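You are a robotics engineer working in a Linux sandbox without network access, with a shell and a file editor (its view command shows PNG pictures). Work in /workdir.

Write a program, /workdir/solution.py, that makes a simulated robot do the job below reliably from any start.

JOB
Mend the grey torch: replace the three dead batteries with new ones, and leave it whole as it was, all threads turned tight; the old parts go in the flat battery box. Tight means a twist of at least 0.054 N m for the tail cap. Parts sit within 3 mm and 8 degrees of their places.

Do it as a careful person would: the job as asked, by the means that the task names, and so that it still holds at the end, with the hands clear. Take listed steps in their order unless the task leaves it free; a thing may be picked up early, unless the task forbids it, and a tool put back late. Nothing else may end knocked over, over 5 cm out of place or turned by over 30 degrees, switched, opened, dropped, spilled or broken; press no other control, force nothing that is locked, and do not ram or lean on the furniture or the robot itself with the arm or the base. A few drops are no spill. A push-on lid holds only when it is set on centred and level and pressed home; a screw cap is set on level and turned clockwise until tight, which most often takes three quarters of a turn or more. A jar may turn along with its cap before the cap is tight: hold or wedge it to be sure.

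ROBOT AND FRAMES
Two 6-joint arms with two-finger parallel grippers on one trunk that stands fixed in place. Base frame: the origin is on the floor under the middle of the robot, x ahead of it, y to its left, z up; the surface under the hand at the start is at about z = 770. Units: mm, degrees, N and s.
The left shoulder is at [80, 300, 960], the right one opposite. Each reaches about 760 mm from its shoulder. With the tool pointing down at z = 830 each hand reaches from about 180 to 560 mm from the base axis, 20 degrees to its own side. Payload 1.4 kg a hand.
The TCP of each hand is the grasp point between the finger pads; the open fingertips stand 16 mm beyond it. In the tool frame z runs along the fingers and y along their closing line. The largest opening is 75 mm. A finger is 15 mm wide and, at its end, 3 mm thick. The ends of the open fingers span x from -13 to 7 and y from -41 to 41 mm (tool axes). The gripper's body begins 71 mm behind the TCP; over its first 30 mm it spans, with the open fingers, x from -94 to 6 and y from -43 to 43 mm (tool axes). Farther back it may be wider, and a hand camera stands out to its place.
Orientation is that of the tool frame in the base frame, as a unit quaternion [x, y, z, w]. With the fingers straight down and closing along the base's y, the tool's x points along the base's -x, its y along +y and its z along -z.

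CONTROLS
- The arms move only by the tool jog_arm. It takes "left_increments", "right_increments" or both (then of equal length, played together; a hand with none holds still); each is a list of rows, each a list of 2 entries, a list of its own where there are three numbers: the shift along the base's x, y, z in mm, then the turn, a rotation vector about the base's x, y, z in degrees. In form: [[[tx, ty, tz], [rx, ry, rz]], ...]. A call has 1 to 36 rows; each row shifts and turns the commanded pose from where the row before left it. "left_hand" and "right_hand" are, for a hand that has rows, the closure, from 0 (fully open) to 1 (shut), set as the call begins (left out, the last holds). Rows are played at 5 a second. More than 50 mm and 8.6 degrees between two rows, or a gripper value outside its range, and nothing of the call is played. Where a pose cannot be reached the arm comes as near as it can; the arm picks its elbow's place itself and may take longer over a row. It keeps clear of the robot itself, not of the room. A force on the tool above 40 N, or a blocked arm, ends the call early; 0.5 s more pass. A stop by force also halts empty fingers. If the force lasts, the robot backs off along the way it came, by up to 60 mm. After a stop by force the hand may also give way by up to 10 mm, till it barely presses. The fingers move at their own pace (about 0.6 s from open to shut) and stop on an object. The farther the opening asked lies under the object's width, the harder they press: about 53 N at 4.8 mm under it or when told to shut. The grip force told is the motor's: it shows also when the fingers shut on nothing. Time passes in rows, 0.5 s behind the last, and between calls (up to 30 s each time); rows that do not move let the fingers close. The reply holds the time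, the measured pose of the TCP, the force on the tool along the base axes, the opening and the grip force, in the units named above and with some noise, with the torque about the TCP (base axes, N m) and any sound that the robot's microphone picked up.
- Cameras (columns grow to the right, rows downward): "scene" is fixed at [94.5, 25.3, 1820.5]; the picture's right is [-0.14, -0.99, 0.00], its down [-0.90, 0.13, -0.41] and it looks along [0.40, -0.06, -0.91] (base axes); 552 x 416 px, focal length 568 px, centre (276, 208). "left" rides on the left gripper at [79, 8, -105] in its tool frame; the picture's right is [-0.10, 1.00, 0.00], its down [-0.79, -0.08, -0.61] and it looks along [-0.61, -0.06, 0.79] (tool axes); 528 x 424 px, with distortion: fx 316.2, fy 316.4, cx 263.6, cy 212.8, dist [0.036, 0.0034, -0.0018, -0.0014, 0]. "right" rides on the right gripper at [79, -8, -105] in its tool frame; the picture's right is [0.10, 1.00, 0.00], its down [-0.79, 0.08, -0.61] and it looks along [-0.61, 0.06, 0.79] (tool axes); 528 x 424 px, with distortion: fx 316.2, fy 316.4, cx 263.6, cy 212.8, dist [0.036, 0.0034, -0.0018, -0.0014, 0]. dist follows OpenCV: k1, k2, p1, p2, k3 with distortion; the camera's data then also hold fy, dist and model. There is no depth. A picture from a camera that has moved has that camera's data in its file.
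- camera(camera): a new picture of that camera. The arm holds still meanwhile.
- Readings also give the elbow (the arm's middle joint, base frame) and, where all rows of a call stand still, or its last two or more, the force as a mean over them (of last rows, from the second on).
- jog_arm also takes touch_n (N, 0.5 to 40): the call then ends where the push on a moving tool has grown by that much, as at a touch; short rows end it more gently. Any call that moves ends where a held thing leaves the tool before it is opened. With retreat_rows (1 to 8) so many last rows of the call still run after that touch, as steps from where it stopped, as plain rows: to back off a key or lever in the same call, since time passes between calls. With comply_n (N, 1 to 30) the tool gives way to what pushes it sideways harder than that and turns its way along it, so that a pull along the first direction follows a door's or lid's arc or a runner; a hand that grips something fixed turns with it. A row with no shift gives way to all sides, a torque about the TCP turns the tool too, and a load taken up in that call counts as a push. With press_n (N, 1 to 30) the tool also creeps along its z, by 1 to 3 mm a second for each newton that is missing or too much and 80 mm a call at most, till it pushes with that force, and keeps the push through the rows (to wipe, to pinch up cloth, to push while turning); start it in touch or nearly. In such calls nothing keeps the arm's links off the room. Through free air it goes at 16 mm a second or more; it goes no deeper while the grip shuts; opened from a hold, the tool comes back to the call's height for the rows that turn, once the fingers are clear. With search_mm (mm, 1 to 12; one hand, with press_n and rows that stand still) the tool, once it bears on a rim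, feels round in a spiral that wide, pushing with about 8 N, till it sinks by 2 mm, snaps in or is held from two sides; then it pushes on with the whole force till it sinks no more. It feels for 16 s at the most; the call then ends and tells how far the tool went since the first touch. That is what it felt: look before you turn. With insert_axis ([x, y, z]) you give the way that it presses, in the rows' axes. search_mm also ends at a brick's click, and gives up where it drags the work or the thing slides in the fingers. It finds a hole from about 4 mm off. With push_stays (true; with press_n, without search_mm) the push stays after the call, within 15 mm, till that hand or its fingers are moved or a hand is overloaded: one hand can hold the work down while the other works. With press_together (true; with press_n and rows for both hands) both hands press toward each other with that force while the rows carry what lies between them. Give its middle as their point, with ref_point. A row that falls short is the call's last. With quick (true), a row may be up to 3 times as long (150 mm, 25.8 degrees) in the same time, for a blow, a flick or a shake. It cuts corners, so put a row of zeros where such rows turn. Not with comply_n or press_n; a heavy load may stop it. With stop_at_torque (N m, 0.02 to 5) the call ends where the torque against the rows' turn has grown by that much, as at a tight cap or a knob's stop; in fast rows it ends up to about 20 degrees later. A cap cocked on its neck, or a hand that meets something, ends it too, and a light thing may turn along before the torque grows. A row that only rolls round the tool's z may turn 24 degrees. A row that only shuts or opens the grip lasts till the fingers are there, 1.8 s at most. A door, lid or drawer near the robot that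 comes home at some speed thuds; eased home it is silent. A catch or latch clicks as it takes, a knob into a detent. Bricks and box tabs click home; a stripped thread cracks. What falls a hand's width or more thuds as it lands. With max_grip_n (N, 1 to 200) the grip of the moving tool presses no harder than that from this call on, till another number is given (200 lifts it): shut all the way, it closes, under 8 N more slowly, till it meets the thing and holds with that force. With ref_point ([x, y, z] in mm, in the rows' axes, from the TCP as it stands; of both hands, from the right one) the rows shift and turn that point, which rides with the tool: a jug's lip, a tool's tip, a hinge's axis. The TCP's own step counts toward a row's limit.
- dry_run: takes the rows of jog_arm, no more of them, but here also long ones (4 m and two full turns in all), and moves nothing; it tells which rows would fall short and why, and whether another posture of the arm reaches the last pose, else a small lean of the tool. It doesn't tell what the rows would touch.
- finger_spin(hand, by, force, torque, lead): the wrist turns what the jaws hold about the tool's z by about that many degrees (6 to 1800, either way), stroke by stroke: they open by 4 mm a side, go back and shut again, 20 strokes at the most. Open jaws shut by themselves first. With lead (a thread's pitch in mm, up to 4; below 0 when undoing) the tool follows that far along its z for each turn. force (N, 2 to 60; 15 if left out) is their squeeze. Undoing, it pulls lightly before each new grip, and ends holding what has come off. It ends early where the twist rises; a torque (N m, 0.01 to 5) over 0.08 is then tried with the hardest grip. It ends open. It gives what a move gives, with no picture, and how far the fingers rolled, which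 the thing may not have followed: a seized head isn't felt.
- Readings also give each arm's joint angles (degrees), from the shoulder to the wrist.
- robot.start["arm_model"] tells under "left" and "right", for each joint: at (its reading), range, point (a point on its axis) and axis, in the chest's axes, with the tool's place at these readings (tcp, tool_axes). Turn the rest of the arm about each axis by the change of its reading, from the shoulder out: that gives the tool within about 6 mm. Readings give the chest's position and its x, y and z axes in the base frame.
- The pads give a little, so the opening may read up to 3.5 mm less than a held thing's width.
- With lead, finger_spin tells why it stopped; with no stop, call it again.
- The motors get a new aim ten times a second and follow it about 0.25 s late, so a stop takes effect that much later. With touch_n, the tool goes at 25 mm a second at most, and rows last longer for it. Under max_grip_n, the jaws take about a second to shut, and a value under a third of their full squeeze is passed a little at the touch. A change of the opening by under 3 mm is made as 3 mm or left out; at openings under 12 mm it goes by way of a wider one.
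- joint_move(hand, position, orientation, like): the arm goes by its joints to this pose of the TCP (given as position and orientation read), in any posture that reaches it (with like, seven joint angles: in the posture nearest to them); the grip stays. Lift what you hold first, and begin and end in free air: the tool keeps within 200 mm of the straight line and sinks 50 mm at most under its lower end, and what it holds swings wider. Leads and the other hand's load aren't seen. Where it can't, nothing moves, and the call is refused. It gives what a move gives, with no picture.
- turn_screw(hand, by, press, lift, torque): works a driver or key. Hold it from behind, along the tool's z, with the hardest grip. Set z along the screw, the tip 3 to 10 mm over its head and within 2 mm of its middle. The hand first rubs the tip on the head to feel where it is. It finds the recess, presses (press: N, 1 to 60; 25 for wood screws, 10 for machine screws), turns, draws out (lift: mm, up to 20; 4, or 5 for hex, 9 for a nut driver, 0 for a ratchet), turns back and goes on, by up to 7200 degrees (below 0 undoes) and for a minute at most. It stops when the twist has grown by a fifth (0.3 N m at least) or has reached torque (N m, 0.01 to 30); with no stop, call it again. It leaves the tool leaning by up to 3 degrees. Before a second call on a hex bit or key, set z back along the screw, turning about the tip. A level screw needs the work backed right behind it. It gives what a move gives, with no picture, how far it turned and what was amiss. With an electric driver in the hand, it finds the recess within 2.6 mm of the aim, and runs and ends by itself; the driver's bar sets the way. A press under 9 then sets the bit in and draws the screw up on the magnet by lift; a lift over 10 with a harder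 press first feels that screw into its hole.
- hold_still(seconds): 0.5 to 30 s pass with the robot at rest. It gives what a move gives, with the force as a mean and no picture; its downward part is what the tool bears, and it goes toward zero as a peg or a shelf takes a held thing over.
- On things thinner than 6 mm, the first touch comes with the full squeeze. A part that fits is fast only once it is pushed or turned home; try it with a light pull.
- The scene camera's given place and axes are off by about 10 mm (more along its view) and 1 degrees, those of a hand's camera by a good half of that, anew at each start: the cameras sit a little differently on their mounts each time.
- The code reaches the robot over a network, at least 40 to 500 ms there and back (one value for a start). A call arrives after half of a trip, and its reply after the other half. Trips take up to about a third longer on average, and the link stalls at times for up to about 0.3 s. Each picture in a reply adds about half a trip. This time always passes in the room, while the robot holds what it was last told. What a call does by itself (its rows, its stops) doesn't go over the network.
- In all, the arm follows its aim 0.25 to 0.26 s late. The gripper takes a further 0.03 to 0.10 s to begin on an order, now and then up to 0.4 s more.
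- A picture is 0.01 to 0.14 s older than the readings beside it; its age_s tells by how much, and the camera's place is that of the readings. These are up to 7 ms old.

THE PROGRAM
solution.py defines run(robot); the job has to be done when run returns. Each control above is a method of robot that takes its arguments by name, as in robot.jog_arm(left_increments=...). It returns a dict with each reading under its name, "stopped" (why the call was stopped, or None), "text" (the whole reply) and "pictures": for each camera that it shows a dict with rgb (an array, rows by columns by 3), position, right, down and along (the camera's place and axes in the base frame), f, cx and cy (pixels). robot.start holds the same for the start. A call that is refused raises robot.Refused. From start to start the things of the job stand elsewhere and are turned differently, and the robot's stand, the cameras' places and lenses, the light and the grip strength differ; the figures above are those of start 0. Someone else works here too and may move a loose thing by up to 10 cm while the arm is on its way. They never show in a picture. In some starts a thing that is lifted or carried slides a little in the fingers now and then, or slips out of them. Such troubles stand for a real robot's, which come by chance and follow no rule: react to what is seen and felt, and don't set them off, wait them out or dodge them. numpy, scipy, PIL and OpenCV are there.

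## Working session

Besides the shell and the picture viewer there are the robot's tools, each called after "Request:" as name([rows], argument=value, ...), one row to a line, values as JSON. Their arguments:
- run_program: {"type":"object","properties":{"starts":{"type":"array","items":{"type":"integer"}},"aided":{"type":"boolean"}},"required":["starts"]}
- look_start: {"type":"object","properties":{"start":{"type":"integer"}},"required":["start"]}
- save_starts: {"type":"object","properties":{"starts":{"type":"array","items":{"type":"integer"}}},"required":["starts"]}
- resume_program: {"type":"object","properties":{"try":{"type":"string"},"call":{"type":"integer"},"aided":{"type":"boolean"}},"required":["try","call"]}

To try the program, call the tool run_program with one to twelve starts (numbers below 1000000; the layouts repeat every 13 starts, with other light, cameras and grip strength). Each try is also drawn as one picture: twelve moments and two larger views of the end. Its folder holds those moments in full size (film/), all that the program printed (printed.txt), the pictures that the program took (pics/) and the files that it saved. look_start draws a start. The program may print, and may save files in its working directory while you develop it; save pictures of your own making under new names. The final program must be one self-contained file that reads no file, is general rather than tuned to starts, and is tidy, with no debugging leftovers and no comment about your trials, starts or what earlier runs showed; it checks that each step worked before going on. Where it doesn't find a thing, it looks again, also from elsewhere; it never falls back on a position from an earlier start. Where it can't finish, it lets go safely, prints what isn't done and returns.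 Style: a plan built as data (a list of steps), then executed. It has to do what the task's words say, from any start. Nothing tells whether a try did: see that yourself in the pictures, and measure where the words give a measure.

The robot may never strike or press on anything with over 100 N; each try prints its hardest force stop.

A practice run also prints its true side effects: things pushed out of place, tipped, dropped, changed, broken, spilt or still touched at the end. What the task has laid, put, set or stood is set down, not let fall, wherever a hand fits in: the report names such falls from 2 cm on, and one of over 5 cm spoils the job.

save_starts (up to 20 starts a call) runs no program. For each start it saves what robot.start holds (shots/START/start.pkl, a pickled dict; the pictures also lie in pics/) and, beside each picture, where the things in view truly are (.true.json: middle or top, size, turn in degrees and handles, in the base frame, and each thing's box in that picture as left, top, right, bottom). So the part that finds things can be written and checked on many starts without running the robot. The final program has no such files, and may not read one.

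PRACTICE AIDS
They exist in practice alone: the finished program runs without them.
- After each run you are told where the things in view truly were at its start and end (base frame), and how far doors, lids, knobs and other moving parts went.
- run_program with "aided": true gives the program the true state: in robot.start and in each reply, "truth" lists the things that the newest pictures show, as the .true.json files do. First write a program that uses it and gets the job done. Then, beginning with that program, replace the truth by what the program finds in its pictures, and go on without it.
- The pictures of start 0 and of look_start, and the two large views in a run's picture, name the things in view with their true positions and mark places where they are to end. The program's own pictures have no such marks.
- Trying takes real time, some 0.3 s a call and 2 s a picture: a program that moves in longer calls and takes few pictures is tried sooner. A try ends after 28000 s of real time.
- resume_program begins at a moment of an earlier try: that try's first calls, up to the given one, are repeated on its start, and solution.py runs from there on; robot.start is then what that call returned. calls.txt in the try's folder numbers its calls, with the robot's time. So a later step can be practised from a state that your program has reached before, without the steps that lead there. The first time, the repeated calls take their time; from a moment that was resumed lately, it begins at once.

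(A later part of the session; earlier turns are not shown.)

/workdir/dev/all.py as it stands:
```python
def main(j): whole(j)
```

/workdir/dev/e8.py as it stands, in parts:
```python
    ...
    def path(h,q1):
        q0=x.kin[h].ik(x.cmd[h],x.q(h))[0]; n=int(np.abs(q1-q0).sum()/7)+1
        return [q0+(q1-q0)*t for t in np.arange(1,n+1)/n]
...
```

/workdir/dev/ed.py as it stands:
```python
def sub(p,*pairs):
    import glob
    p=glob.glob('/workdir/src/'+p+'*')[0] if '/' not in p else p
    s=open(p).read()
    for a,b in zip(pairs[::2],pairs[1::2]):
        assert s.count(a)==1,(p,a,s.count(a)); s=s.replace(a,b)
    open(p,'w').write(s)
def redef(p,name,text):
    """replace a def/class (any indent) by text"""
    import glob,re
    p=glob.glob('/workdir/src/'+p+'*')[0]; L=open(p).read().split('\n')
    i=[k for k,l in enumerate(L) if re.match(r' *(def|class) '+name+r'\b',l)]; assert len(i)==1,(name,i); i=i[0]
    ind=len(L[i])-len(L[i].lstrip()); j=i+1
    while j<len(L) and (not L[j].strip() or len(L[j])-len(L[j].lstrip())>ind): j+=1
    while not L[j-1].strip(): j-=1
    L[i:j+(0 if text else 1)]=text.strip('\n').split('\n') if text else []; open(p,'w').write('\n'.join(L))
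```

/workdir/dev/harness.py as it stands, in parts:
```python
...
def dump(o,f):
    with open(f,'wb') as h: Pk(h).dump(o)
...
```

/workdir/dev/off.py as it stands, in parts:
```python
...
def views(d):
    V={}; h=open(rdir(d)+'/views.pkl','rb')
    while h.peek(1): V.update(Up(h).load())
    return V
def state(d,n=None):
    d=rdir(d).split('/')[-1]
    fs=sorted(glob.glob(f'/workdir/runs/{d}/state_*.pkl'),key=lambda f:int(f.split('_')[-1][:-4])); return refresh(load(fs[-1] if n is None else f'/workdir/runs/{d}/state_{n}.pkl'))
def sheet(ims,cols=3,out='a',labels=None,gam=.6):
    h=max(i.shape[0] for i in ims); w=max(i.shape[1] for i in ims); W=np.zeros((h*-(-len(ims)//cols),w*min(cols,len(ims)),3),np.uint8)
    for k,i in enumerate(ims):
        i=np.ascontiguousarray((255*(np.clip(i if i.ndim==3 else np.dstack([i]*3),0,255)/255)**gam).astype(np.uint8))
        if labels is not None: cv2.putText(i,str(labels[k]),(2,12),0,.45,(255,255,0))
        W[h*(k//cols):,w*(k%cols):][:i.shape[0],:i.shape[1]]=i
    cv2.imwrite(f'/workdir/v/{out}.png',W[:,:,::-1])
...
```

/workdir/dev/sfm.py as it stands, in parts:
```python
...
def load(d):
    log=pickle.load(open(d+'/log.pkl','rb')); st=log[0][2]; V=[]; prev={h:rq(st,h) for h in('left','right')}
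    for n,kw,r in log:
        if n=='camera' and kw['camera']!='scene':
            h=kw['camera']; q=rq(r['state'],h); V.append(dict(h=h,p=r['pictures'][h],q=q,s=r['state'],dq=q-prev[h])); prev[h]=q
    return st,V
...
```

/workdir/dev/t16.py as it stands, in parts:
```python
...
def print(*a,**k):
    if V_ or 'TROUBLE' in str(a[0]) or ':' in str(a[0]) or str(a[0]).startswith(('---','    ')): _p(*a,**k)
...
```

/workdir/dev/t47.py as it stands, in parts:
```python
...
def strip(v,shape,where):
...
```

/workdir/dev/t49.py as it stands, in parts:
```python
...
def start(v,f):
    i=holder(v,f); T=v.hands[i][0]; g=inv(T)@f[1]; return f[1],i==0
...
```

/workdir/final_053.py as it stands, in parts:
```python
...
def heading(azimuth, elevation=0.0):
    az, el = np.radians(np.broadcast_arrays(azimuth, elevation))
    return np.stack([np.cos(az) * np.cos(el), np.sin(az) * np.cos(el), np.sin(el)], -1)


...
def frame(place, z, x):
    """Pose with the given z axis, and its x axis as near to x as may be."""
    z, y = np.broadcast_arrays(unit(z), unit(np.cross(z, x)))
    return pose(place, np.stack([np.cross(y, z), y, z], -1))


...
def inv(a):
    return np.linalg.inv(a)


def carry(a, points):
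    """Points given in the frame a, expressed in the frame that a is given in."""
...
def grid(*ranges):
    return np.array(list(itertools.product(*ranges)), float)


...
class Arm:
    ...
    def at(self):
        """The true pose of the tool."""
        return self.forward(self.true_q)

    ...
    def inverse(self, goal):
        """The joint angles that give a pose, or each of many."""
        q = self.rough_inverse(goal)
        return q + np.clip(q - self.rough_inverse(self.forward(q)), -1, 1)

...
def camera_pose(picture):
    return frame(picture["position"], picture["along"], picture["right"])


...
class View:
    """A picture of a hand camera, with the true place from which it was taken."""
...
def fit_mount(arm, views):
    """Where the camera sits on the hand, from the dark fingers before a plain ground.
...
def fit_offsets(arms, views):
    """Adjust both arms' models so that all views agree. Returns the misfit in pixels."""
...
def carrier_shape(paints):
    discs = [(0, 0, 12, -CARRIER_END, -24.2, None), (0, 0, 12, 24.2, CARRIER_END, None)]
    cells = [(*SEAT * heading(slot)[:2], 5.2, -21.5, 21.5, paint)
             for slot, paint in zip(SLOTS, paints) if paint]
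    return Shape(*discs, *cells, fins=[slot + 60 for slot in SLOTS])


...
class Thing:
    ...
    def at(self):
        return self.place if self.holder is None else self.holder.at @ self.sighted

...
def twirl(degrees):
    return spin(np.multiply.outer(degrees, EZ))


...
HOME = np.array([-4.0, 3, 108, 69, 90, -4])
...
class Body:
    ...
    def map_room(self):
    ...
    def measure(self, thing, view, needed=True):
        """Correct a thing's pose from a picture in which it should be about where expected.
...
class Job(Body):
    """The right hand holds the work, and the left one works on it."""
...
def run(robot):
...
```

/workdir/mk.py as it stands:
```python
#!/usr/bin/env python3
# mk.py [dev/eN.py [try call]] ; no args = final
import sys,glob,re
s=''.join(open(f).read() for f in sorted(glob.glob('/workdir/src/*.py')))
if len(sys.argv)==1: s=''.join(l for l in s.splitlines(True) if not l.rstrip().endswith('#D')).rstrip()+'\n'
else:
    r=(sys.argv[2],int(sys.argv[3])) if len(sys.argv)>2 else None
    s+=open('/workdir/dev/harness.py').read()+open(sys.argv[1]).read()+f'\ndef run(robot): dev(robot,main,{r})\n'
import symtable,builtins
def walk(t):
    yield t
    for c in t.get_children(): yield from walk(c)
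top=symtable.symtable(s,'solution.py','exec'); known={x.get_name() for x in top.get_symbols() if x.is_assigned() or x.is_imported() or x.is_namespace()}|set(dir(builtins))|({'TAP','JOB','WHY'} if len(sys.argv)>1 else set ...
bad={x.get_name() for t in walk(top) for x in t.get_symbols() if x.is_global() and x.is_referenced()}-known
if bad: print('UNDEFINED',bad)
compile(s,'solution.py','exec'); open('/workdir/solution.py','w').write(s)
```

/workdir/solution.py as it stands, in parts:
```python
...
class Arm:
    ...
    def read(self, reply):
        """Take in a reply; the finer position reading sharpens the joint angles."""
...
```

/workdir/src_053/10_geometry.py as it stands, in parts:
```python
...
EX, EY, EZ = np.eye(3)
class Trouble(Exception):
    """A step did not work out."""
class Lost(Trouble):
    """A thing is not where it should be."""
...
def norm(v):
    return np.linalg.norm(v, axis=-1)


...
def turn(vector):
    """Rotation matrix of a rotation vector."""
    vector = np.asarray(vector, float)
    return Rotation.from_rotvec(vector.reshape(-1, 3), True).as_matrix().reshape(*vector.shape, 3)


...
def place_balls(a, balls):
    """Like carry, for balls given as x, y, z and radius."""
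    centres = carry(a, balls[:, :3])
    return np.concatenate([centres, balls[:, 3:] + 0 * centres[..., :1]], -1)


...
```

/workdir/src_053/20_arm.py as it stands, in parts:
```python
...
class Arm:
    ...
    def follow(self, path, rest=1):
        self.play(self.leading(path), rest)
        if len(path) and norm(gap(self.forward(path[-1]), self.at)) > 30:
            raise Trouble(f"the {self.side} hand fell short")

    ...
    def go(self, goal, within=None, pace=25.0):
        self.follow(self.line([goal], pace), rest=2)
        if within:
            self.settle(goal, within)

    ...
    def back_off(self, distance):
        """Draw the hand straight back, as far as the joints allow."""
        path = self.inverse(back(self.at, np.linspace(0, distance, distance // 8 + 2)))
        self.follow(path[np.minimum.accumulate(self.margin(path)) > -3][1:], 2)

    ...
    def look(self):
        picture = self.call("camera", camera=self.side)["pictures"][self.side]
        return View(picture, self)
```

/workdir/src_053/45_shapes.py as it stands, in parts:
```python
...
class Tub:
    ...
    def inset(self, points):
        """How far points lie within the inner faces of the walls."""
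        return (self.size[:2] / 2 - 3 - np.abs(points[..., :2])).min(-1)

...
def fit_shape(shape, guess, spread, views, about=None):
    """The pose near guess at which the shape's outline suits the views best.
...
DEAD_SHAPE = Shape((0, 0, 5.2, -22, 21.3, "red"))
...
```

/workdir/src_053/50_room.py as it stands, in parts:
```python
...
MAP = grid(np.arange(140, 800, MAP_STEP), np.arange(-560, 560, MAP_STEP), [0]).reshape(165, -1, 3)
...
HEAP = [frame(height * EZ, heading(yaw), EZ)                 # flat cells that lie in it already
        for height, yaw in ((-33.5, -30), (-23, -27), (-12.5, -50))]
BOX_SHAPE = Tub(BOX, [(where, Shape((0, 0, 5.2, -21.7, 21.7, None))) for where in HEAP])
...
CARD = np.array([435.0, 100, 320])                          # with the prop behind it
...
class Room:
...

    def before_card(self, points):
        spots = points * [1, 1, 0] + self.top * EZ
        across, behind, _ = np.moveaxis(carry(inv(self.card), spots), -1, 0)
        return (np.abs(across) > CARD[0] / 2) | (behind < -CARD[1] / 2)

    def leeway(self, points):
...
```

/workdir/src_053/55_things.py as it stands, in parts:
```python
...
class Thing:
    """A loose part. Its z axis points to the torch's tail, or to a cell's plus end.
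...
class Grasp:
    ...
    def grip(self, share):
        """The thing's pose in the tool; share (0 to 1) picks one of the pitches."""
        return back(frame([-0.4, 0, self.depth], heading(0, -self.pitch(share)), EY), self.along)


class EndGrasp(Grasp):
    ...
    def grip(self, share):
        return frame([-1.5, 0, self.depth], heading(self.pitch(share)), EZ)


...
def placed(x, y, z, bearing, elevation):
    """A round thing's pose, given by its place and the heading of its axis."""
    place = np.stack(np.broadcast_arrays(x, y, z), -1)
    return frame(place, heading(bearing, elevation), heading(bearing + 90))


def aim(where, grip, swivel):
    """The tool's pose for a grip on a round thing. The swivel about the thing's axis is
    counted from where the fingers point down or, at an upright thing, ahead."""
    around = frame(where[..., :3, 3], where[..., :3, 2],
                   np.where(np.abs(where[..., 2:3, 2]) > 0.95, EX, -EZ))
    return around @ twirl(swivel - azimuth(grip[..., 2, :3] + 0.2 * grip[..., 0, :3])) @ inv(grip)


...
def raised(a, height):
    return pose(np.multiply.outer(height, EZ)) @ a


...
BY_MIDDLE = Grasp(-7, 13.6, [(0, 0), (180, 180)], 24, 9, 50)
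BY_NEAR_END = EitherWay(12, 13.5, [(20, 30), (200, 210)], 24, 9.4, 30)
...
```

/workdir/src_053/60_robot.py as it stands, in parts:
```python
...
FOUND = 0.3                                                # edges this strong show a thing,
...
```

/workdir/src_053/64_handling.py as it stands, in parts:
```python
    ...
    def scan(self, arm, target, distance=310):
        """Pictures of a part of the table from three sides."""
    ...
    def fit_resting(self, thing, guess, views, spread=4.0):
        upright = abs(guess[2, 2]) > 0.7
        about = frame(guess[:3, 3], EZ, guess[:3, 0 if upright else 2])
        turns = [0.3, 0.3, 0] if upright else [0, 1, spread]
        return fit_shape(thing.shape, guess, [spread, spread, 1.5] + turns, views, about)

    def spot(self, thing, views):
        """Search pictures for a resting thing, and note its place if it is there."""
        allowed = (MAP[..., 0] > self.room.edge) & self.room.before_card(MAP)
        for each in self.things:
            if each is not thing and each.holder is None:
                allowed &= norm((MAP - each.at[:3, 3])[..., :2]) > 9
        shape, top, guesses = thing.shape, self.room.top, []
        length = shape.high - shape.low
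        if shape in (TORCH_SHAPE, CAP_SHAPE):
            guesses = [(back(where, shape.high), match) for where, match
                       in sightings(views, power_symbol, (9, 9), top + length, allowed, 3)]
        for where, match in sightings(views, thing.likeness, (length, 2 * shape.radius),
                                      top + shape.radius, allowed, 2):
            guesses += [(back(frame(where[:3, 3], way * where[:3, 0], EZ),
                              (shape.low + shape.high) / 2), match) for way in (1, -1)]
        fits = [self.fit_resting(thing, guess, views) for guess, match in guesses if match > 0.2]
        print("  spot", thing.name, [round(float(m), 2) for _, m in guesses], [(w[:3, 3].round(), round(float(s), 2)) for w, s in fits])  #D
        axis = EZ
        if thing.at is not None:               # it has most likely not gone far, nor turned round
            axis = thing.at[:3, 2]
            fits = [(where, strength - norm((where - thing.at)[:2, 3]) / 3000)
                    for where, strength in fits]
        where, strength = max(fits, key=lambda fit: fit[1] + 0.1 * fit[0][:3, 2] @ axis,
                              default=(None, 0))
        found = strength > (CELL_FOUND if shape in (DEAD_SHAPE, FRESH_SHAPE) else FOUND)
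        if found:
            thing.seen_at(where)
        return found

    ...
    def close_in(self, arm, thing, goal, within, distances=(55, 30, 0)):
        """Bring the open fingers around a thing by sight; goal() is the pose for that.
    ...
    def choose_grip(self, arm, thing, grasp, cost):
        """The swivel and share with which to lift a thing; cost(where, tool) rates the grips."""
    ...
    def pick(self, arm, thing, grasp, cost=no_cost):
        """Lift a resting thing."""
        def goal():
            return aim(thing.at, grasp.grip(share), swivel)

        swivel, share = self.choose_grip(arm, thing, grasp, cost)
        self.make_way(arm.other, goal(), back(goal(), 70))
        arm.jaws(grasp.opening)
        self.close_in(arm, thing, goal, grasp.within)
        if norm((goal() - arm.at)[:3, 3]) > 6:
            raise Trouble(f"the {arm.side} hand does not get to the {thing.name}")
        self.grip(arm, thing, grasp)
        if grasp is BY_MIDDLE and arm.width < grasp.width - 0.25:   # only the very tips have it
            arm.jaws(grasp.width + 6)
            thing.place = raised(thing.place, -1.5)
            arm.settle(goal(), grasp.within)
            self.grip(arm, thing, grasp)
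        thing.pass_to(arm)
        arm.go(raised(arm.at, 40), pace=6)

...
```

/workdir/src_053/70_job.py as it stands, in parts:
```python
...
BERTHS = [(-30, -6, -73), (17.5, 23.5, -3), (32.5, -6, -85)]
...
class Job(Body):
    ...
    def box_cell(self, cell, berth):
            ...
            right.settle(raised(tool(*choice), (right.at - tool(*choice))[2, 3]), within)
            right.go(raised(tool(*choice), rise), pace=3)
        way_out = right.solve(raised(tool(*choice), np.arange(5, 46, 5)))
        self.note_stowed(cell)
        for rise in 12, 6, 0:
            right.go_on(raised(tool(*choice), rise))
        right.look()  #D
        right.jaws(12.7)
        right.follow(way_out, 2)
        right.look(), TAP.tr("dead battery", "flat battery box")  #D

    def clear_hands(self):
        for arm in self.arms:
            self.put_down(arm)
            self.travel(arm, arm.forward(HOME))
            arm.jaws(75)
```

```bash
cd /workdir && cat > dev/replay.py <<'EOF'
"""Rebuild the calibration of a final-build run from its saved pictures."""
import sys, json, pickle, glob, os, numpy as np, importlib.util
from PIL import Image
np.set_printoptions(precision=1,suppress=True,linewidth=200)
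def module(path):
    spec=importlib.util.spec_from_file_location('S',path); S=importlib.util.module_from_spec(spec); spec.loader.exec_module(S); return S
num=lambda f:int(os.path.basename(f).split('_')[0])
def setup(S,run):
    n=int(run.split('start')[1])
    class R: start=pickle.load(open(f'/workdir/shots/{n}/start.pkl','rb')); Refused=ZeroDivisionError
    j=S.Job(R)
    files={num(f):f for f in glob.glob(f'/workdir/runs/{run}/pics/*.png') if num(f)>0}
    def view(k,width=75):
        f=files[k]; side=f.split('_')[-1][:-4]; a=getattr(j,side)
        p=json.load(open(f[:-4]+'.json')); p['rgb']=np.array(Image.open(f).convert('RGB'))
        q=a.inverse(a.base@S.camera_pose(p)@S.inv(a.read_mount))
        a.lash=np.clip(a.lash+(q-a.q)/np.maximum(S.BACKLASH,0.1),-1,1); a.q=q; a.width=width
        return S.View(p,a)
    ks=sorted(files); j.survey=[]
    for i,a in enumerate(j.arms):
        mine=ks[16*i:16*i+16]
        a.mount,m=S.fit_mount(a,[view(mine[0],25),view(mine[1],75)])
        a.q=S.HOME.copy()
        j.survey+=[view(k) for k in mine[2:]]
        a.q=S.HOME.copy()
    print('misfit',S.fit_offsets(j.arms,j.survey),j.left.offset,j.right.offset)
    j.map_room(); print('top',j.room.top)
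    return j,view
EOF
cat > dev/t111.py <<'EOF'
import sys; sys.path.insert(0,'/workdir/dev')
from replay import *
S=module(sys.argv[1]); j,view=setup(S,'053_start102')
c=j.carrier; j.paints[:]=['white']*3; c.shape=S.carrier_shape(j.paints); j.things=[c]
for phase in (0,40,80):
    c.place=S.frame([293,99,j.room.top+12],S.heading(181),S.EZ)@S.twirl(phase); c.doubt=61; c.rolled=True
    for k in (948,955,959,970,988,993,1003,1039,1042,1053):
        v=view(k,37 if k==948 else 42); s=j.measure(c,v,needed=False)
        print(phase,k,'carrier',c.at[:3,3],round(s,2),'doubt',round(c.doubt),'tcp',j.left.at[:3,3],'tips',S.carry(j.left.at,S.grid([0],[-22,22],[16]))[:,2])
EOF
time python3 dev/t111.py /workdir/final_053.py
```

```text
misfit 0.2624841823238737 [-0.2 -0.   0.3 -6.9 -0.1 -1.2] [ 0.1  0.6 -0.   0.4 -1.9  3.1]
top 767.5
0 948 carrier [287.7  86.7 778.2] 0.33 doubt 34 tcp [297.9  83.8 840.1] tips [823.3 824.9]
0 955 carrier [288.6  86.3 776.6] 0.75 doubt 8 tcp [290.9  83.1 840. ] tips [823.4 824.5]
0 959 carrier [289.   85.4 775.9] 0.79 doubt 4 tcp [292.7  83.2 812.4] tips [795.8 796.9]
0 970 carrier [290.4  85.  775.5] 0.82 doubt 3 tcp [288.4  88.1 783. ] tips [766.3 767.7]
0 988 carrier [289.7  87.2 775.1] 0.77 doubt 4 tcp [298.1  83.1 833.9] tips [817.2 818.6]
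0 993 carrier [288.7  85.8 775.8] 0.8 doubt 4 tcp [294.8  85.9 809.1] tips [792.3 794. ]
0 1003 carrier [289.8  84.8 775.5] 0.81 doubt 4 tcp [289.9  89.1 783.2] tips [766.2 768.1]
0 1039 carrier [289.4  86.2 775.2] 0.78 doubt 4 tcp [296.8  83.5 832.9] tips [816.2 817.6]
0 1042 carrier [289.5  86.  775.4] 0.77 doubt 4 tcp [295.1  84.5 811. ] tips [794.3 795.6]
0 1053 carrier [291.   85.2 775.2] 0.81 doubt 4 tcp [289.8  88.6 783.6] tips [766.6 768.6]
40 948 carrier [286.6  84.8 777. ] 0.49 doubt 25 tcp [296.8  82.5 839.4] tips [822.6 824.3]
40 955 carrier [288.7  86.4 776.1] 0.76 doubt 8 tcp [290.9  83.1 840. ] tips [823.4 824.5]
40 959 carrier [289.1  85.4 775.7] 0.79 doubt 4 tcp [292.7  83.2 812.4] tips [795.8 796.9]
40 970 carrier [290.4  85.  775.5] 0.82 doubt 3 tcp [288.4  88.1 783. ] tips [766.3 767.7]
40 988 carrier [289.8  87.2 775.1] 0.77 doubt 4 tcp [298.1  83.1 833.9] tips [817.2 818.6]
40 993 carrier [288.7  85.8 775.8] 0.8 doubt 4 tcp [294.8  85.9 809.1] tips [792.3 794. ]
40 1003 carrier [289.8  84.8 775.4] 0.8 doubt 4 tcp [289.9  89.1 783.2] tips [766.2 768.1]
40 1039 carrier [289.5  86.2 775.1] 0.78 doubt 4 tcp [296.8  83.5 832.9] tips [816.2 817.6]
40 1042 carrier [289.5  86.  775.4] 0.77 doubt 4 tcp [295.1  84.5 811. ] tips [794.3 795.6]
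40 1053 carrier [291.   85.2 775.3] 0.81 doubt 4 tcp [289.8  88.6 783.6] tips [766.6 768.6]
80 948 carrier [286.6  84.8 777. ] 0.49 doubt 25 tcp [296.8  82.5 839.4] tips [822.6 824.3]
80 955 carrier [288.7  86.6 776.2] 0.77 doubt 8 tcp [290.9  83.1 840. ] tips [823.4 824.5]
80 959 carrier [289.   85.4 775.8] 0.79 doubt 4 tcp [292.7  83.2 812.4] tips [795.8 796.9]
80 970 carrier [290.4  85.  775.4] 0.82 doubt 3 tcp [288.4  88.1 783. ] tips [766.3 767.7]
80 988 carrier [289.8  87.2 775.1] 0.77 doubt 4 tcp [298.1  83.1 833.9] tips [817.2 818.6]
80 993 carrier [288.8  85.8 775.8] 0.8 doubt 4 tcp [294.8  85.9 809.1] tips [792.3 794. ]
80 1003 carrier [289.8  84.8 775.4] 0.81 doubt 4 tcp [289.9  89.1 783.2] tips [766.2 768.1]
80 1039 carrier [289.4  86.2 775.2] 0.78 doubt 4 tcp [296.8  83.5 832.9] tips [816.2 817.6]
80 1042 carrier [289.5  86.  775.4] 0.77 doubt 4 tcp [295.1  84.5 811. ] tips [794.3 795.6]
80 1053 carrier [291.   85.2 775.3] 0.81 doubt 4 tcp [289.8  88.6 783.6] tips [766.6 768.6]
real	0m18.552s
user	0m24.137s
sys	0m0.411s
```

```bash
cd /workdir && cat sv.py | head -40; sed -n 1,25p dev/t80.py; grep -n -B3 "T dead battery" runs/052_start90/log.txt | tail -30; grep -c camera runs/053_start102/calls.txt; ls runs/053_start102/pics/*.png | wc -l; grep camera runs/053_start102/calls.txt | tail -28 | tr '\n' ';'
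```

```text
#!/usr/bin/env python3
# sv.py run [size scale cols] n...   views of a run -> v/a.png (size 0 = whole)
exec(open('/workdir/dev/off.py').read())
sheet([np.zeros((8,8,3))]); V=views(sys.argv[1]); size,sc,cols=int(sys.argv[2]),float(sys.argv[3]),int(sys.argv[4]); K=sorted(V); ns=[]
for a in sys.argv[5:] or [':']:
    if ':' in a: ns+=eval(f'K[{a}]')
    elif '..' in a: lo,hi=map(int,a.split('..')); ns+=[k for k in K if lo<=k<=hi]
    else: ns.append(int(a))
sheet([crop(V[n],None,size,sc) if size else cv2.resize(V[n].rgb,None,fx=sc,fy=sc,interpolation=cv2.INTER_AREA) for n in ns],cols,labels=[f'{n}{V[n].side[0]}' for n in ns])
exec(open('/workdir/dev/off.py').read())
def calls(run,lo,hi,side='left'):
    print('==',run)
    for n,name,kw,r in load(f'/workdir/runs/{run}/log.pkl'):
        if lo<=n<=hi and name!='camera': print(n,r.get('time'),'w',r.get(side+'_grip_width'),r.get(side+'_grasp_force'),r.get(side+'_position'),r.get('left_wrist_force'),r.get('right_wrist_force'),[(k[0],len(v)) for k,v in kw.items() if 'incr' in k],kw.get('max_grip_n') or '',[l for l in r['text'].split('\n') if 'heard' in l] or '')
if __name__=='__main__':
    a=sys.argv[1:]
    for k in range(0,len(a),4): calls(a[k],int(a[k+1]),int(a[k+2]),a[k+3])
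422-  box 1102 [-1.7 -0.3 -0.   0.  -0.3  0.3] 0.5555037553005859
423-  measure 1105 r dead cell [-0. -0. -0. -0. -0. -0.] 0.0
424-  box 1105 [ 1.6 -1.9 -1.4  0.1 -0.1 -0.1] 0.5598616235155609
425:    T dead battery [499.0, -276.0, 779.0] yaw -148.0 tilt 9 [773.0, 785.0] 
--
438-  box 1133 [ 1.2  1.6  1.  -0.   0.  -0. ] 0.5801268125915436
439-  measure 1139 r dead cell [-0.  0.  0. -0.  0.  0.] 0.0
440-  box 1139 [ 0.8 -1.9  0.4  0.2  0.  -0.2] 0.6198934059618381
441:    T dead battery [539.0, -315.0, 779.0] yaw 102.0 tilt 108 [773.0, 786.0] 
442:    T dead battery [499.0, -276.0, 779.0] yaw -148.0 tilt 9 [773.0, 785.0] 
--
455-  box 1173 [-3.3  2.2 -0.  -0.2  0.1  0.3] 0.6147691505347906
456-  measure 1177 r dead cell [ 0.  -0.3  0.   0.2 -0.7  0.3] 0.91
457-  box 1177 [-0.2 -2.3 -0.2 -0.1 -0.1 -0.6] 0.6256150159357213
458:    T dead battery [514.0, -330.0, 779.0] yaw -159.0 tilt 85 [774.0, 785.0] 
459:    T dead battery [544.0, -314.0, 779.0] yaw 112.0 tilt 131 [772.0, 787.0] 
460:    T dead battery [499.0, -276.0, 779.0] yaw -148.0 tilt 9 [773.0, 785.0] 
203
206
873 1647.6 s camera;887 1668.2 s camera;894 1677.3 s camera;897 1681.3 s camera;908 1695.7 s camera;926 1719.8 s camera;931 1726.4 s camera;941 1739.3 s camera;960 1772.0 s camera;972 1789.7 s camera;976 1801.3 s camera;979 1805.3 s camera;990 1819.2 s camera;1009 1844.2 s camera;1014 1850.6 s camera;1025 1864.5 s camera;1044 1889.8 s camera;1049 1896.2 s camera;1061 1911.3 s camera;1080 1936.6 s camera;1084 1941.8 s camera;1096 1956.9 s camera;1115 1982.3 s camera;1118 1986.2 s camera;1128 1999.0 s camera;1147 2024.2 s camera;1152 2030.5 s camera;1162 2043.2 s camera;
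```

```bash
cd /workdir && cat dev/off.py; cat > dev/t112.py <<'EOF'
exec(open('/workdir/dev/off.py').read())
import glob
out=[]
for run in sorted(glob.glob('/workdir/runs/052_start9*'))+sorted(glob.glob('/workdir/runs/051_start8*')):
    name=run.split('/')[-1]; V=views(name); log=open(run+'/log.txt').read()
    import re
    for m in re.finditer(r'== mark (\d+) t=\d+ box dead cell (\d)',log):
        n=int(m.group(1)); J=load(f'{run}/state_{n}.pkl')
        K=sorted(k for k in V if k<=n)
        out.append((name,int(m.group(2)),V[K[-1]],V[K[-3]],J.room.box))
dump(out,'/workdir/v/boxed.pkl'); print(len(out))
sheet([cv2.resize(v.rgb,None,fx=0.5,fy=0.5,interpolation=cv2.INTER_AREA) for _,_,v,_,_ in out[:30]],6,labels=[f'{a[-2:]}:{b}' for a,b,*_ in out[:30]])
EOF
./mk.py dev/all.py && cp solution.py /workdir/v/devbuild.py; python3 dev/t112.py; cp final_053.py solution.py
```

```text
# offline access to the solution's source
import glob,pickle,sys,time,os,json
exec(''.join(open(f).read() for f in sorted(glob.glob('/workdir/src/*.py'))))
np.set_printoptions(precision=2,suppress=True,linewidth=200)
def oldviews(d):
    log=pickle.load(open(f'/workdir/runs/{d}/log.pkl','rb')); st=log[0][2]; A={h:Arm(None,st,h) for h in('left','right')}; V=[]
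    for n,kw,r in log:
        if 'left_position' in r:
            for a in A.values(): a.read(r)
        if n=='camera' and kw['camera']!='scene': V.append(View(r['pictures'][kw['camera']],A[kw['camera']]))
    return list(A.values()),V
exec(open('/workdir/dev/harness.py').read())
def rdir(d): return sorted(glob.glob('/workdir/runs/'+('*' if d=='last' else d+'*' if len(d)==3 else d)))[-1]
def views(d):
    V={}; h=open(rdir(d)+'/views.pkl','rb')
    while h.peek(1): V.update(Up(h).load())
    return V
def state(d,n=None):
    d=rdir(d).split('/')[-1]
    fs=sorted(glob.glob(f'/workdir/runs/{d}/state_*.pkl'),key=lambda f:int(f.split('_')[-1][:-4])); return refresh(load(fs[-1] if n is None else f'/workdir/runs/{d}/state_{n}.pkl'))
def sheet(ims,cols=3,out='a',labels=None,gam=.6):
    h=max(i.shape[0] for i in ims); w=max(i.shape[1] for i in ims); W=np.zeros((h*-(-len(ims)//cols),w*min(cols,len(ims)),3),np.uint8)
    for k,i in enumerate(ims):
        i=np.ascontiguousarray((255*(np.clip(i if i.ndim==3 else np.dstack([i]*3),0,255)/255)**gam).astype(np.uint8))
        if labels is not None: cv2.putText(i,str(labels[k]),(2,12),0,.45,(255,255,0))
        W[h*(k//cols):,w*(k%cols):][:i.shape[0],:i.shape[1]]=i
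    cv2.imwrite(f'/workdir/v/{out}.png',W[:,:,::-1])
def crop(v,at=None,size=180,sc=2,pts=(),im=None):
    c=v.project(v.tool[:3,3] if at is None else np.array(at,float)); o=np.round(c-size/2)
    i=cv2.warpAffine(v.rgb if im is None else im,np.array([[sc,0,-o[0]*sc],[0,sc,-o[1]*sc]],float),(int(size*sc),)*2,flags=cv2.INTER_CUBIC)
    for P,col in zip(pts,((0,255,0),(0,255,255),(255,0,255),(255,255,0))*9):
        for p in (v.project(np.reshape(P,(-1,3)))-o)*sc: cv2.circle(i,tuple(int(x) for x in np.round(p)),1,col,-1) if np.size(P)<30 else cv2.circle(i,tuple(int(x) for x in np.round(p)),0,col,-1)
    return i
def plot(*ys,w=500,h=300,x=None,step=None):
    im=np.full((h,w,3),255,np.uint8); lo,hi=min(np.min(y) for y in ys),max(np.max(y) for y in ys)+1e-9
    Y=lambda y:h-8-(np.array(y)-lo)/(hi-lo)*(h-16); step=step or 10**np.round(np.log10((hi-lo)/5))
    for g in np.arange(np.ceil(lo/step),hi/step)*step: cv2.line(im,(0,int(Y(g))),(w,int(Y(g))),(215,)*3); cv2.putText(im,f'{g:.4g}',(0,int(Y(g))),0,.35,(0,0,0))
    for y,c in zip(ys,((255,0,0),(0,0,255),(0,150,0),(200,0,200),(0,170,170),(0,0,0))*9):
        X=np.arange(len(y)) if x is None else np.array(x); P=np.c_[(X-X.min())/np.ptp(X)*(w-40)+35,Y(y)]; cv2.polylines(im,[(P*16).astype(np.int32)],False,c,1,cv2.LINE_AA,4)
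    return im
def cyl(c,ax,r,hs,step=6):
    F=frame(c,ax,[.1,.2,1]); return carry(F,[r*heading(a)+h*EZ for a in range(0,360,step) for h in hs])
def over(shape,T,v,size=140,sc=3.5): return crop(v,T[:3,3],size,sc,[Outline(shape,T,v,2).points])
56
```

View /workdir/v/a.png

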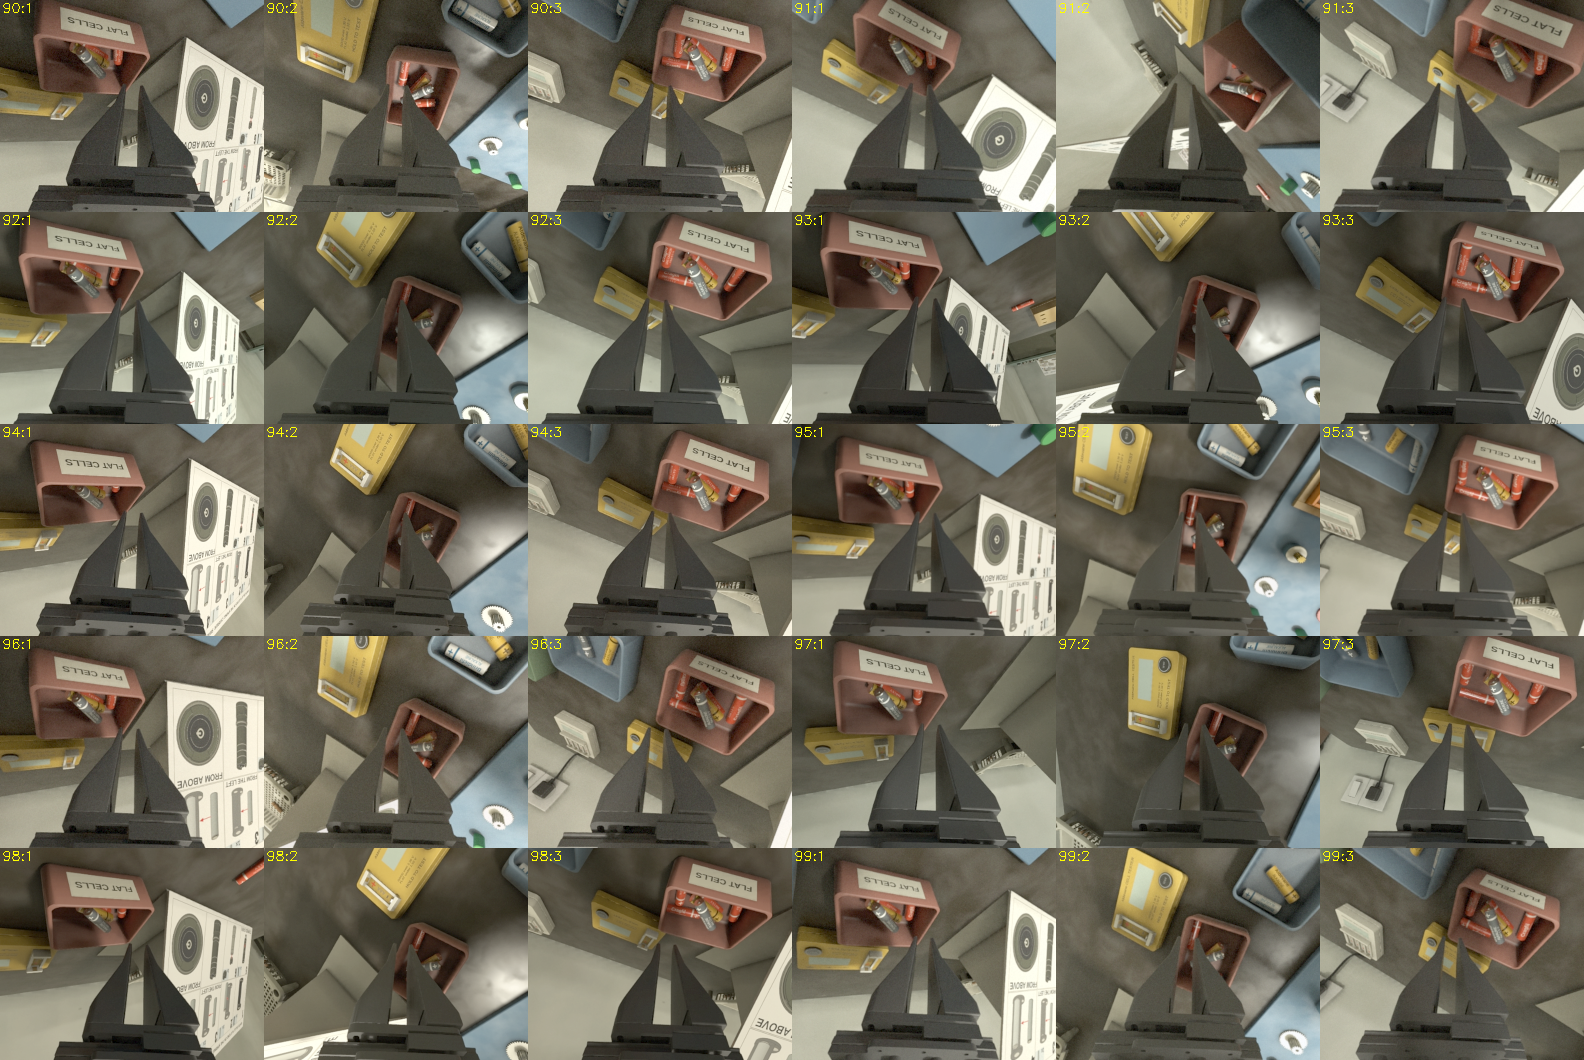

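```bash
cd /workdir && cat > dev/t113.py <<'EOF'
exec(open('/workdir/dev/off.py').read())
out=load('/workdir/v/boxed.pkl')
def inbox(v,box,berth):
    v.loads=[l for l in v.loads if l[0] is DEAD_SHAPE]+[(BOX_SHAPE,box)]
    g=box@placed(*berth[:2],HEAP[0][2,3],berth[2],0)
    best=(None,-9)
    for dy in (-15,0,15):
        gg=frame(g[:3,3],turn(dy*EZ)@g[:3,2],EZ)
        r=fit_shape(DEAD_SHAPE,gg,[5,5,1.5,0,2,6],[v],frame(gg[:3,3],EZ,gg[:3,2]))
        if r[1]>best[1]: best=r
    return best
for k in (1,2,3):
    print('berth',k)
    print(' after ',[round(float(inbox(a,box,BERTHS[k-1])[1]),2) for n,b,a,p,box in out if b==k])
    print(' before',[round(float(inbox(p,box,BERTHS[k-1])[1]),2) for n,b,a,p,box in out if b==k])
EOF
time python3 dev/t113.py
```

```text
berth 1
 after  [1.16, 1.06, 0.75, 0.79, 0.0, 0.87, 0.98, 0.91, 0.0, 1.07, 0.69, 0.76, 1.03, 1.01, 0.0, 0.87, 0.94, 0.99, 1.03]
 before [0.11, 0.15, 0.19, 0.01, 0.0, 0.09, 0.18, 0.12, 0.0, 0.04, 0.11, 0.19, 0.22, 0.0, 0.0, 0.07, 0.2, 0.0, 0.22]
berth 2
 after  [0.86, 0.0, 0.0, 0.62, 0.0, 0.72, 0.9, 0.99, 0.62, 0.39, 0.59, 0.77, 0.79, 0.0, 0.99, 0.95, 0.85, 0.47, 0.83]
 before [0.07, 0.0, 0.03, 0.05, 0.11, 0.12, 0.0, 0.15, 0.05, 0.18, 0.04, 0.06, 0.1, 0.0, 0.11, 0.09, 0.08, 0.06, 0.06]
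berth 3
 after  [0.78, 0.59, 0.75, 0.95, 0.97, 0.55, 0.74, 0.54, 0.83, 0.99, 0.83, 0.8, 0.81, 0.8, 0.65, 0.68, 0.95, 0.69]
 before [0.12, 0.1, 0.11, 0.25, 0.24, 0.08, 0.13, 0.25, 0.08, 0.09, 0.05, 0.1, 0.13, 0.19, 0.09, 0.19, 0.2, 0.07]
real	0m8.011s
user	0m8.316s
sys	0m0.867s
```

```bash
cd /workdir && cat > dev/p54.py <<'EOF'
import sys; sys.path.insert(0,'/workdir/dev')
from ed import *
sub('70','''        right.follow(way_out, 2)
        right.look(), TAP.tr("dead battery", "flat battery box")  #D
''','''        right.follow(way_out, 2)
        self.check_boxed(cell, berth)
        TAP.tr("dead battery", "flat battery box")  #D

    def check_boxed(self, cell, berth):
        """See that a cell lies in the box or, if its place there is hidden, not beside it."""
        def shows(view):
            view.loads.append((BOX_SHAPE, box))
            guesses = [box @ placed(*berth[:2], HEAP[0][2, 3], berth[2] + off, 0)
                       for off in (0, -15, 15)]
            print("  boxed", TAP.n, [round(float(self.fit_resting(cell, guess, [view], 5)[1]), 2) for guess in guesses])  #D
            return any(self.fit_resting(cell, guess, [view], 5)[1] > FOUND for guess in guesses)

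        box = self.room.box
        if not shows(self.right.look()):
            views = self.scan(self.right, box[:3, 3])
            if not any(map(shows, views)) and self.spot(cell, views):
                self.things.append(cell)
                raise Trouble("a dead cell has fallen beside the box")
''')
sub('64','''        allowed = (MAP[..., 0] > self.room.edge) & self.room.before_card(MAP)
        for each in self.things:
            if each is not thing and each.holder is None:
                allowed &= norm((MAP - each.at[:3, 3])[..., :2]) > 9
''','''        allowed = self.room.on_table(MAP)
        for each in self.things:
            if each is not thing and each.holder is None:
                for ball in place_balls(each.at, each.shape.balls):
                    allowed &= norm(MAP[..., :2] - ball[:2]) > 9
''','''        self.close_in(arm, thing, goal, grasp.within)
        if norm((goal() - arm.at)[:3, 3]) > 6:
            raise Trouble(f"the {arm.side} hand does not get to the {thing.name}")
''','''        self.close_in(arm, thing, goal, grasp.within)
        if held_up():                                               # most likely by the table
            arm.back_off(12)
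            thing.place = raised(thing.place, 3)
            arm.go(goal(), grasp.within, pace=3)
        if held_up():
            arm.back_off(40)
            raise Lost(thing)
''','''            return aim(thing.at, grasp.grip(share), swivel)

        swivel, share = self.choose_grip(arm, thing, grasp, cost)
''','''            return aim(thing.at, grasp.grip(share), swivel)

        def held_up():
            print("  held up", TAP.n, (goal() - arm.at)[:3, 3].round(1), arm.force)  #D
            return norm((goal() - arm.at)[:3, 3]) > 6

        swivel, share = self.choose_grip(arm, thing, grasp, cost)
''')
sub('50','''    def before_card(self, points):
        spots = points * [1, 1, 0] + self.top * EZ
        across, behind, _ = np.moveaxis(carry(inv(self.card), spots), -1, 0)
        return (np.abs(across) > CARD[0] / 2) | (behind < -CARD[1] / 2)
''','''    def on_table(self, points):
        """Which points lie over the table, and neither behind the card nor over the box."""
        spots = points * [1, 1, 0] + self.top * EZ
        across, behind, _ = np.moveaxis(carry(inv(self.card), spots), -1, 0)
        over_box = self.box is not None and BOX_SHAPE.inset(carry(inv(self.box), spots)) > -3
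        return (((np.abs(across) > CARD[0] / 2) | (behind < -CARD[1] / 2))
                & (spots[..., 0] > self.edge) & np.logical_not(over_box))
''')
EOF
python3 dev/p54.py; grep -n "before_card" src/* dev/*.py | head; grep -h "unsettled" runs/05[12]_start*/log.txt | head -40; grep -c "does not get to" runs/0[45]*/log.txt | grep -v ":0"
```

```text
dev/p54.py:25:sub('64','''        allowed = (MAP[..., 0] > self.room.edge) & self.room.before_card(MAP)
dev/p54.py:56:sub('50','''    def before_card(self, points):
  unsettled 516 [-0.07  0.17  0.14 -0.23  0.28  0.17]
  unsettled 247 [ 0.68  0.43  1.43  0.43  0.44 -0.23]
  unsettled 344 [-0.53 -0.53 -0.95 -0.06  0.39  0.08]
  unsettled 524 [ 0.29  0.45  0.91  0.45 -0.05  0.26]
  unsettled 1169 [-1.02 -1.24  0.17 -0.38 -0.61 -0.3 ]
  unsettled 682 [ 0.72 -0.23  0.24 -0.18 -0.39 -0.04]
  unsettled 870 [ 0.22  0.65  0.09 -0.12 -0.2   0.24]
  unsettled 193 [-0.03  0.1   0.81  0.15 -0.11  0.62]
  unsettled 276 [ 1.45  0.98 -0.78  0.92 -0.05 -0.24]
  unsettled 306 [ 3.65  0.65 -5.97  0.13 -2.54  0.  ]
  unsettled 335 [ 5.87  0.92 -3.77  0.42 -2.92  0.21]
  unsettled 426 [ 0.05 -0.09 -0.5   0.49  0.81 -0.06]
  unsettled 253 [-0.17 -0.48 -0.37  0.44  0.37 -0.27]
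  unsettled 682 [-2.49 -0.28 -0.61 -0.2   0.25  0.19]
  unsettled 851 [ 0.56  1.26 -0.17 -0.35  0.03  0.11]
  unsettled 251 [ 0.31 -0.09 -0.72  0.02  0.62  0.2 ]
  unsettled 570 [ 2.24 -2.04 -1.64 -0.06 -0.16 -0.11]
  unsettled 530 [ 0.67 -0.79  1.06  0.17 -0.27 -0.07]
  unsettled 708 [-0.73  0.59 -0.86  0.19 -0.11 -0.1 ]
  unsettled 735 [ 0.03 -0.29  0.56  0.32 -0.   -0.08]
  unsettled 253 [ 0.96  0.62 -1.14  0.11 -0.45  0.01]
  unsettled 525 [-0.67 -0.13 -1.07  0.14 -0.2   0.16]
  unsettled 705 [-2.49  1.66 -0.43  0.33  0.32 -0.05]
  unsettled 782 [ 1.85 -0.81  4.38 -0.63 -0.2  -0.05]
  unsettled 812 [ 1.74  0.41  1.03 -0.11  0.1  -0.06]
  unsettled 1186 [-1.97 -3.39 -9.28  0.01  1.09 -0.05]
  unsettled 1386 [ 1.34 -3.72 -2.14 -0.21 -0.72 -0.33]
  unsettled 252 [ 0.85  1.73 -0.3   0.46  0.39 -0.07]
  unsettled 461 [ 0.   -0.36  0.75  0.29 -0.18 -0.1 ]
  unsettled 689 [-1.22  0.25 -1.34 -0.44 -0.46 -0.08]
  unsettled 1294 [-1.04 -0.07 -1.66 -0.19 -0.02  0.06]
  unsettled 345 [ 0.16 -0.18 -0.48  0.09  0.25 -0.12]
  unsettled 1200 [ 1.01 -1.57  1.68 -0.5   0.18  0.03]
  unsettled 528 [ 0.87 -0.36 -0.29  0.05  0.33 -0.03]
  unsettled 560 [-1.28 -0.14 -0.65 -0.33  0.45 -0.18]
  unsettled 800 [ 0.59 -0.19 -1.2  -0.09 -0.21  0.03]
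  unsettled 1301 [-1.26  0.34 -1.44  0.56 -0.01  0.34]
  unsettled 355 [ 1.04 -0.31 -0.6   0.23 -0.38  0.03]
  unsettled 681 [ 2.31 -2.15 -4.31  0.08 -0.96 -0.34]
  unsettled 784 [ 0.97 -0.61 -6.19 -0.31  0.33 -0.  ]
runs/052_start92/log.txt:1
```

```bash
cd /workdir && python3 - <<'EOF'
import sys; sys.path.insert(0,'/workdir/dev')
from ed import *
sub('64','''            arm.back_off(40)
            raise Lost(thing)
        self.grip(arm, thing, grasp)
        if grasp is BY_MIDDLE''','''            raise Trouble(f"the {arm.side} hand does not get to the {thing.name}")
        self.grip(arm, thing, grasp)
        if grasp is BY_MIDDLE''')
EOF
grep -B9 -A14 "does not get to" runs/052_start92/log.txt | cut -c1-170
cat > dev/t114.py <<'EOF'
exec(open('/workdir/dev/off.py').read())
import re,io,contextlib
class TAP: n=0
for run in sorted(glob.glob('/workdir/runs/052_start9*'))+sorted(glob.glob('/workdir/runs/051_start8*')):
    name=run.split('/')[-1]; log=open(run+'/log.txt').read()
    m=re.search(r'== mark (\d+) t=\d+ find the flat',log)
    if not m: continue
    n=int(m.group(1)); J=state(name,n); V=views(name); K=sorted(k for k in V if k<=n)[-3:]
    cell=Thing("dead cell",DEAD_SHAPE,bright_red,J.right,BY_NEAR_END); cell.place=J.room.box@placed(*BERTHS[0][:2],-33,0,0)
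    o=io.StringIO()
    with contextlib.redirect_stdout(o): r=J.spot(cell,[V[k] for k in K])
    print(name,r,o.getvalue().strip()[:200].replace('array',''))
EOF
time python3 dev/t114.py
```

```text
  grip 753 carrier 52.8
  measure 757 r carrier [-0.3  0.6  0.3  1.9  0.4  1.6] 1.0 turn 2+-3 err 1
  askew [2.78]
  choose pick up the new cell [2.96 0.53] 3.22
  choose make way [ 480.   -100.38  873.14   -9.44] 2.56
  measure 761 l new cell [ 0.3  0.2 -1.3  1.   0.1  0.6] 1.72
  measure 764 l new cell [ 0.6 -1.9 -0.1  0.4  0.   0.2] 1.8
  measure 774 l new cell [ 0.1  1.7 -1.2  0.5  0.1 -0. ] 1.7
  unsettled 784 [ 0.97 -0.61 -6.19 -0.31  0.33 -0.  ]
put in new cell 2: the left hand does not get to the new cell
  TROUBLE 784 ['carry_out', 'put_in_cell', 'seat_cell', 'hold', 'pick']
  measure 791 r carrier [-0.2  0.4  0.2  2.   0.1  1.5] 1.0 turn 2+-3 err 2
  askew [5.28]
  choose pick up the new cell [-3.51  0.78] 3.08
  choose make way [ 480.   -105.43  874.69   -0.49] 2.05
  measure 795 l new cell [ 0.7 -0.4  0.   0.   0.  -0.2] 1.77
  measure 802 l new cell [ 0.5 -0.3  0.1  0.1  0.   0.1] 1.78
  measure 812 l new cell [ 2.  -1.3  0.8 -0.3 -0.  -0.2] 1.62
  grip 818 new cell 8.9
  measure 820 l new cell [-0.4  1.8 -0.1 -0.  -0.   0. ] 1.74
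  choose put in a cell [329.61 -13.87 866.79  25.24  -2.68  72.01  61.05   0.51] 1.59
  choose make way [366.8   83.84 850.    54.77] 1.17
  measure 825 r carrier [ 0.5 -1.2 -0.6  0.   0.  -0. ] 1.0 turn 0+-4 err -1
  measure 827 l carrier [ 0.   0.7 -0.7 -2.3 -0.9  0.2] 1.25 turn -2+-3 err 1
052_start90 False spot dead cell [0.53, 0.53, 0.44, 0.44] [(([ 378., -465.,  772.]), 0.19), (([ 377., -466.,  772.]), 0.19), (([ 377., -445.,  772.]), 0.25), (([ 377., -446.,  773.]), 0.25)]
052_start91 False spot dead cell [0.33, 0.33, 0.29, 0.29] [(([ 676., -308.,  774.]), 0.1), (([ 676., -308.,  774.]), 0.1), (([ 650., -315.,  774.]), 0.13), (([ 650., -315.,  774.]), 0.13)]
052_start92 False spot dead cell [0.38, 0.38, 0.3, 0.3] [(([ 435., -321.,  773.]), 0.11), (([ 435., -321.,  773.]), 0.1), (([ 434., -341.,  773.]), 0.12), (([ 434., -341.,  773.]), 0.12)]
052_start93 False spot dead cell [0.29, 0.29, 0.27, 0.27] [(([ 337., -297.,  772.]), 0.13), (([ 336., -297.,  772.]), 0.12), (([ 252., -142.,  772.]), 0.18), (([ 252., -142.,  772.]), 0.19)]
052_start94 False spot dead cell [0.45, 0.45, 0.43, 0.43] [(([546., -75., 773.]), 0.08), (([546., -75., 773.]), 0.08), (([561., -71., 773.]), 0.11), (([561., -71., 773.]), 0.11)]
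052_start95 False spot dead cell [0.41, 0.41, 0.39, 0.39] [(([ 438., -404.,  774.]), 0.09), (([ 439., -405.,  773.]), 0.09), (([ 386., -495.,  772.]), 0.14), (([ 386., -496.,  772.]), 0.14)]
052_start96 False spot dead cell [0.29, 0.29, 0.28, 0.28] [(([ 354., -304.,  773.]), 0.17), (([ 354., -304.,  773.]), 0.18), (([ 464., -440.,  773.]), 0.13), (([ 465., -440.,  773.]), 0.13)]
052_start97 False spot dead cell [0.35, 0.35, 0.32, 0.32] [(([ 579., -139.,  773.]), 0.09), (([ 580., -139.,  773.]), 0.09), (([ 433., -352.,  773.]), 0.25), (([ 433., -352.,  773.]), 0.25)]
052_start98 False spot dead cell [0.51, 0.51, 0.46, 0.46] [(([ 383., -254.,  773.]), 0.33), (([ 383., -255.,  773.]), 0.33), (([511., -56., 773.]), 0.09), (([510., -56., 773.]), 0.09)]
052_start99 False spot dead cell [0.32, 0.32, 0.32, 0.32] [(([ 332., -407.,  773.]), 0.22), (([ 332., -408.,  773.]), 0.22), (([ 384., -406.,  772.]), 0.19), (([ 384., -407.,  772.]), 0.19)]
051_start80 False spot dead cell [0.4, 0.4, 0.3, 0.3] [(([ 364., -299.,  773.]), 0.08), (([ 363., -300.,  773.]), 0.08), (([ 262., -157.,  772.]), 0.26), (([ 262., -157.,  772.]), 0.26)]
051_start81 False spot dead cell [0.42, 0.42, 0.35, 0.35] [(([560., -71., 773.]), 0.12), (([559., -71., 773.]), 0.12), (([ 408., -246.,  772.]), 0.04), (([ 408., -246.,  772.]), 0.05)]
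051_start83 False spot dead cell [0.33, 0.33, 0.3, 0.3] [(([ 352., -305.,  774.]), 0.2), (([ 352., -305.,  774.]), 0.2), (([ 604., -294.,  773.]), 0.08), (([ 603., -294.,  773.]), 0.08)]
051_start84 False spot dead cell [0.42, 0.42, 0.35, 0.35] [(([ 581., -139.,  773.]), 0.07), (([ 581., -139.,  773.]), 0.07), (([ 558., -134.,  773.]), 0.1), (([ 559., -134.,  773.]), 0.1)]
051_start85 False spot dead cell [0.45, 0.45, 0.42, 0.42] [(([510., -56., 773.]), 0.12), (([510., -56., 773.]), 0.12), (([ 382., -255.,  773.]), 0.34), (([ 382., -256.,  773.]), 0.34)]
051_start86 True spot dead cell [0.34, 0.34, 0.33, 0.33] [(([ 522., -261.,  774.]), 0.1), (([ 522., -261.,  774.]), 0.11), (([379., -31., 774.]), 0.85), (([380., -31., 774.]), 0.85)]
051_start87 False spot dead cell [0.41, 0.41, 0.36, 0.36] [(([ 375., -477.,  772.]), 0.08), (([ 376., -477.,  772.]), 0.08), (([ 518., -308.,  774.]), 0.13), (([ 517., -308.,  774.]), 0.13)]
051_start88 False spot dead cell [0.45, 0.45, 0.39, 0.39] [(([ 599., -139.,  773.]), 0.12), (([ 598., -140.,  773.]), 0.12), (([ 570., -144.,  773.]), 0.08), (([ 569., -145.,  773.]), 0.08)]
051_start89 False spot dead cell [0.43, 0.43, 0.34, 0.34] [(([ 513., -107.,  773.]), 0.11), (([ 512., -107.,  773.]), 0.11), (([ 490., -109.,  773.]), 0.05), (([ 491., -109.,  773.]), 0.05)]
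real	0m9.701s
user	0m12.589s
sys	0m1.792s
```

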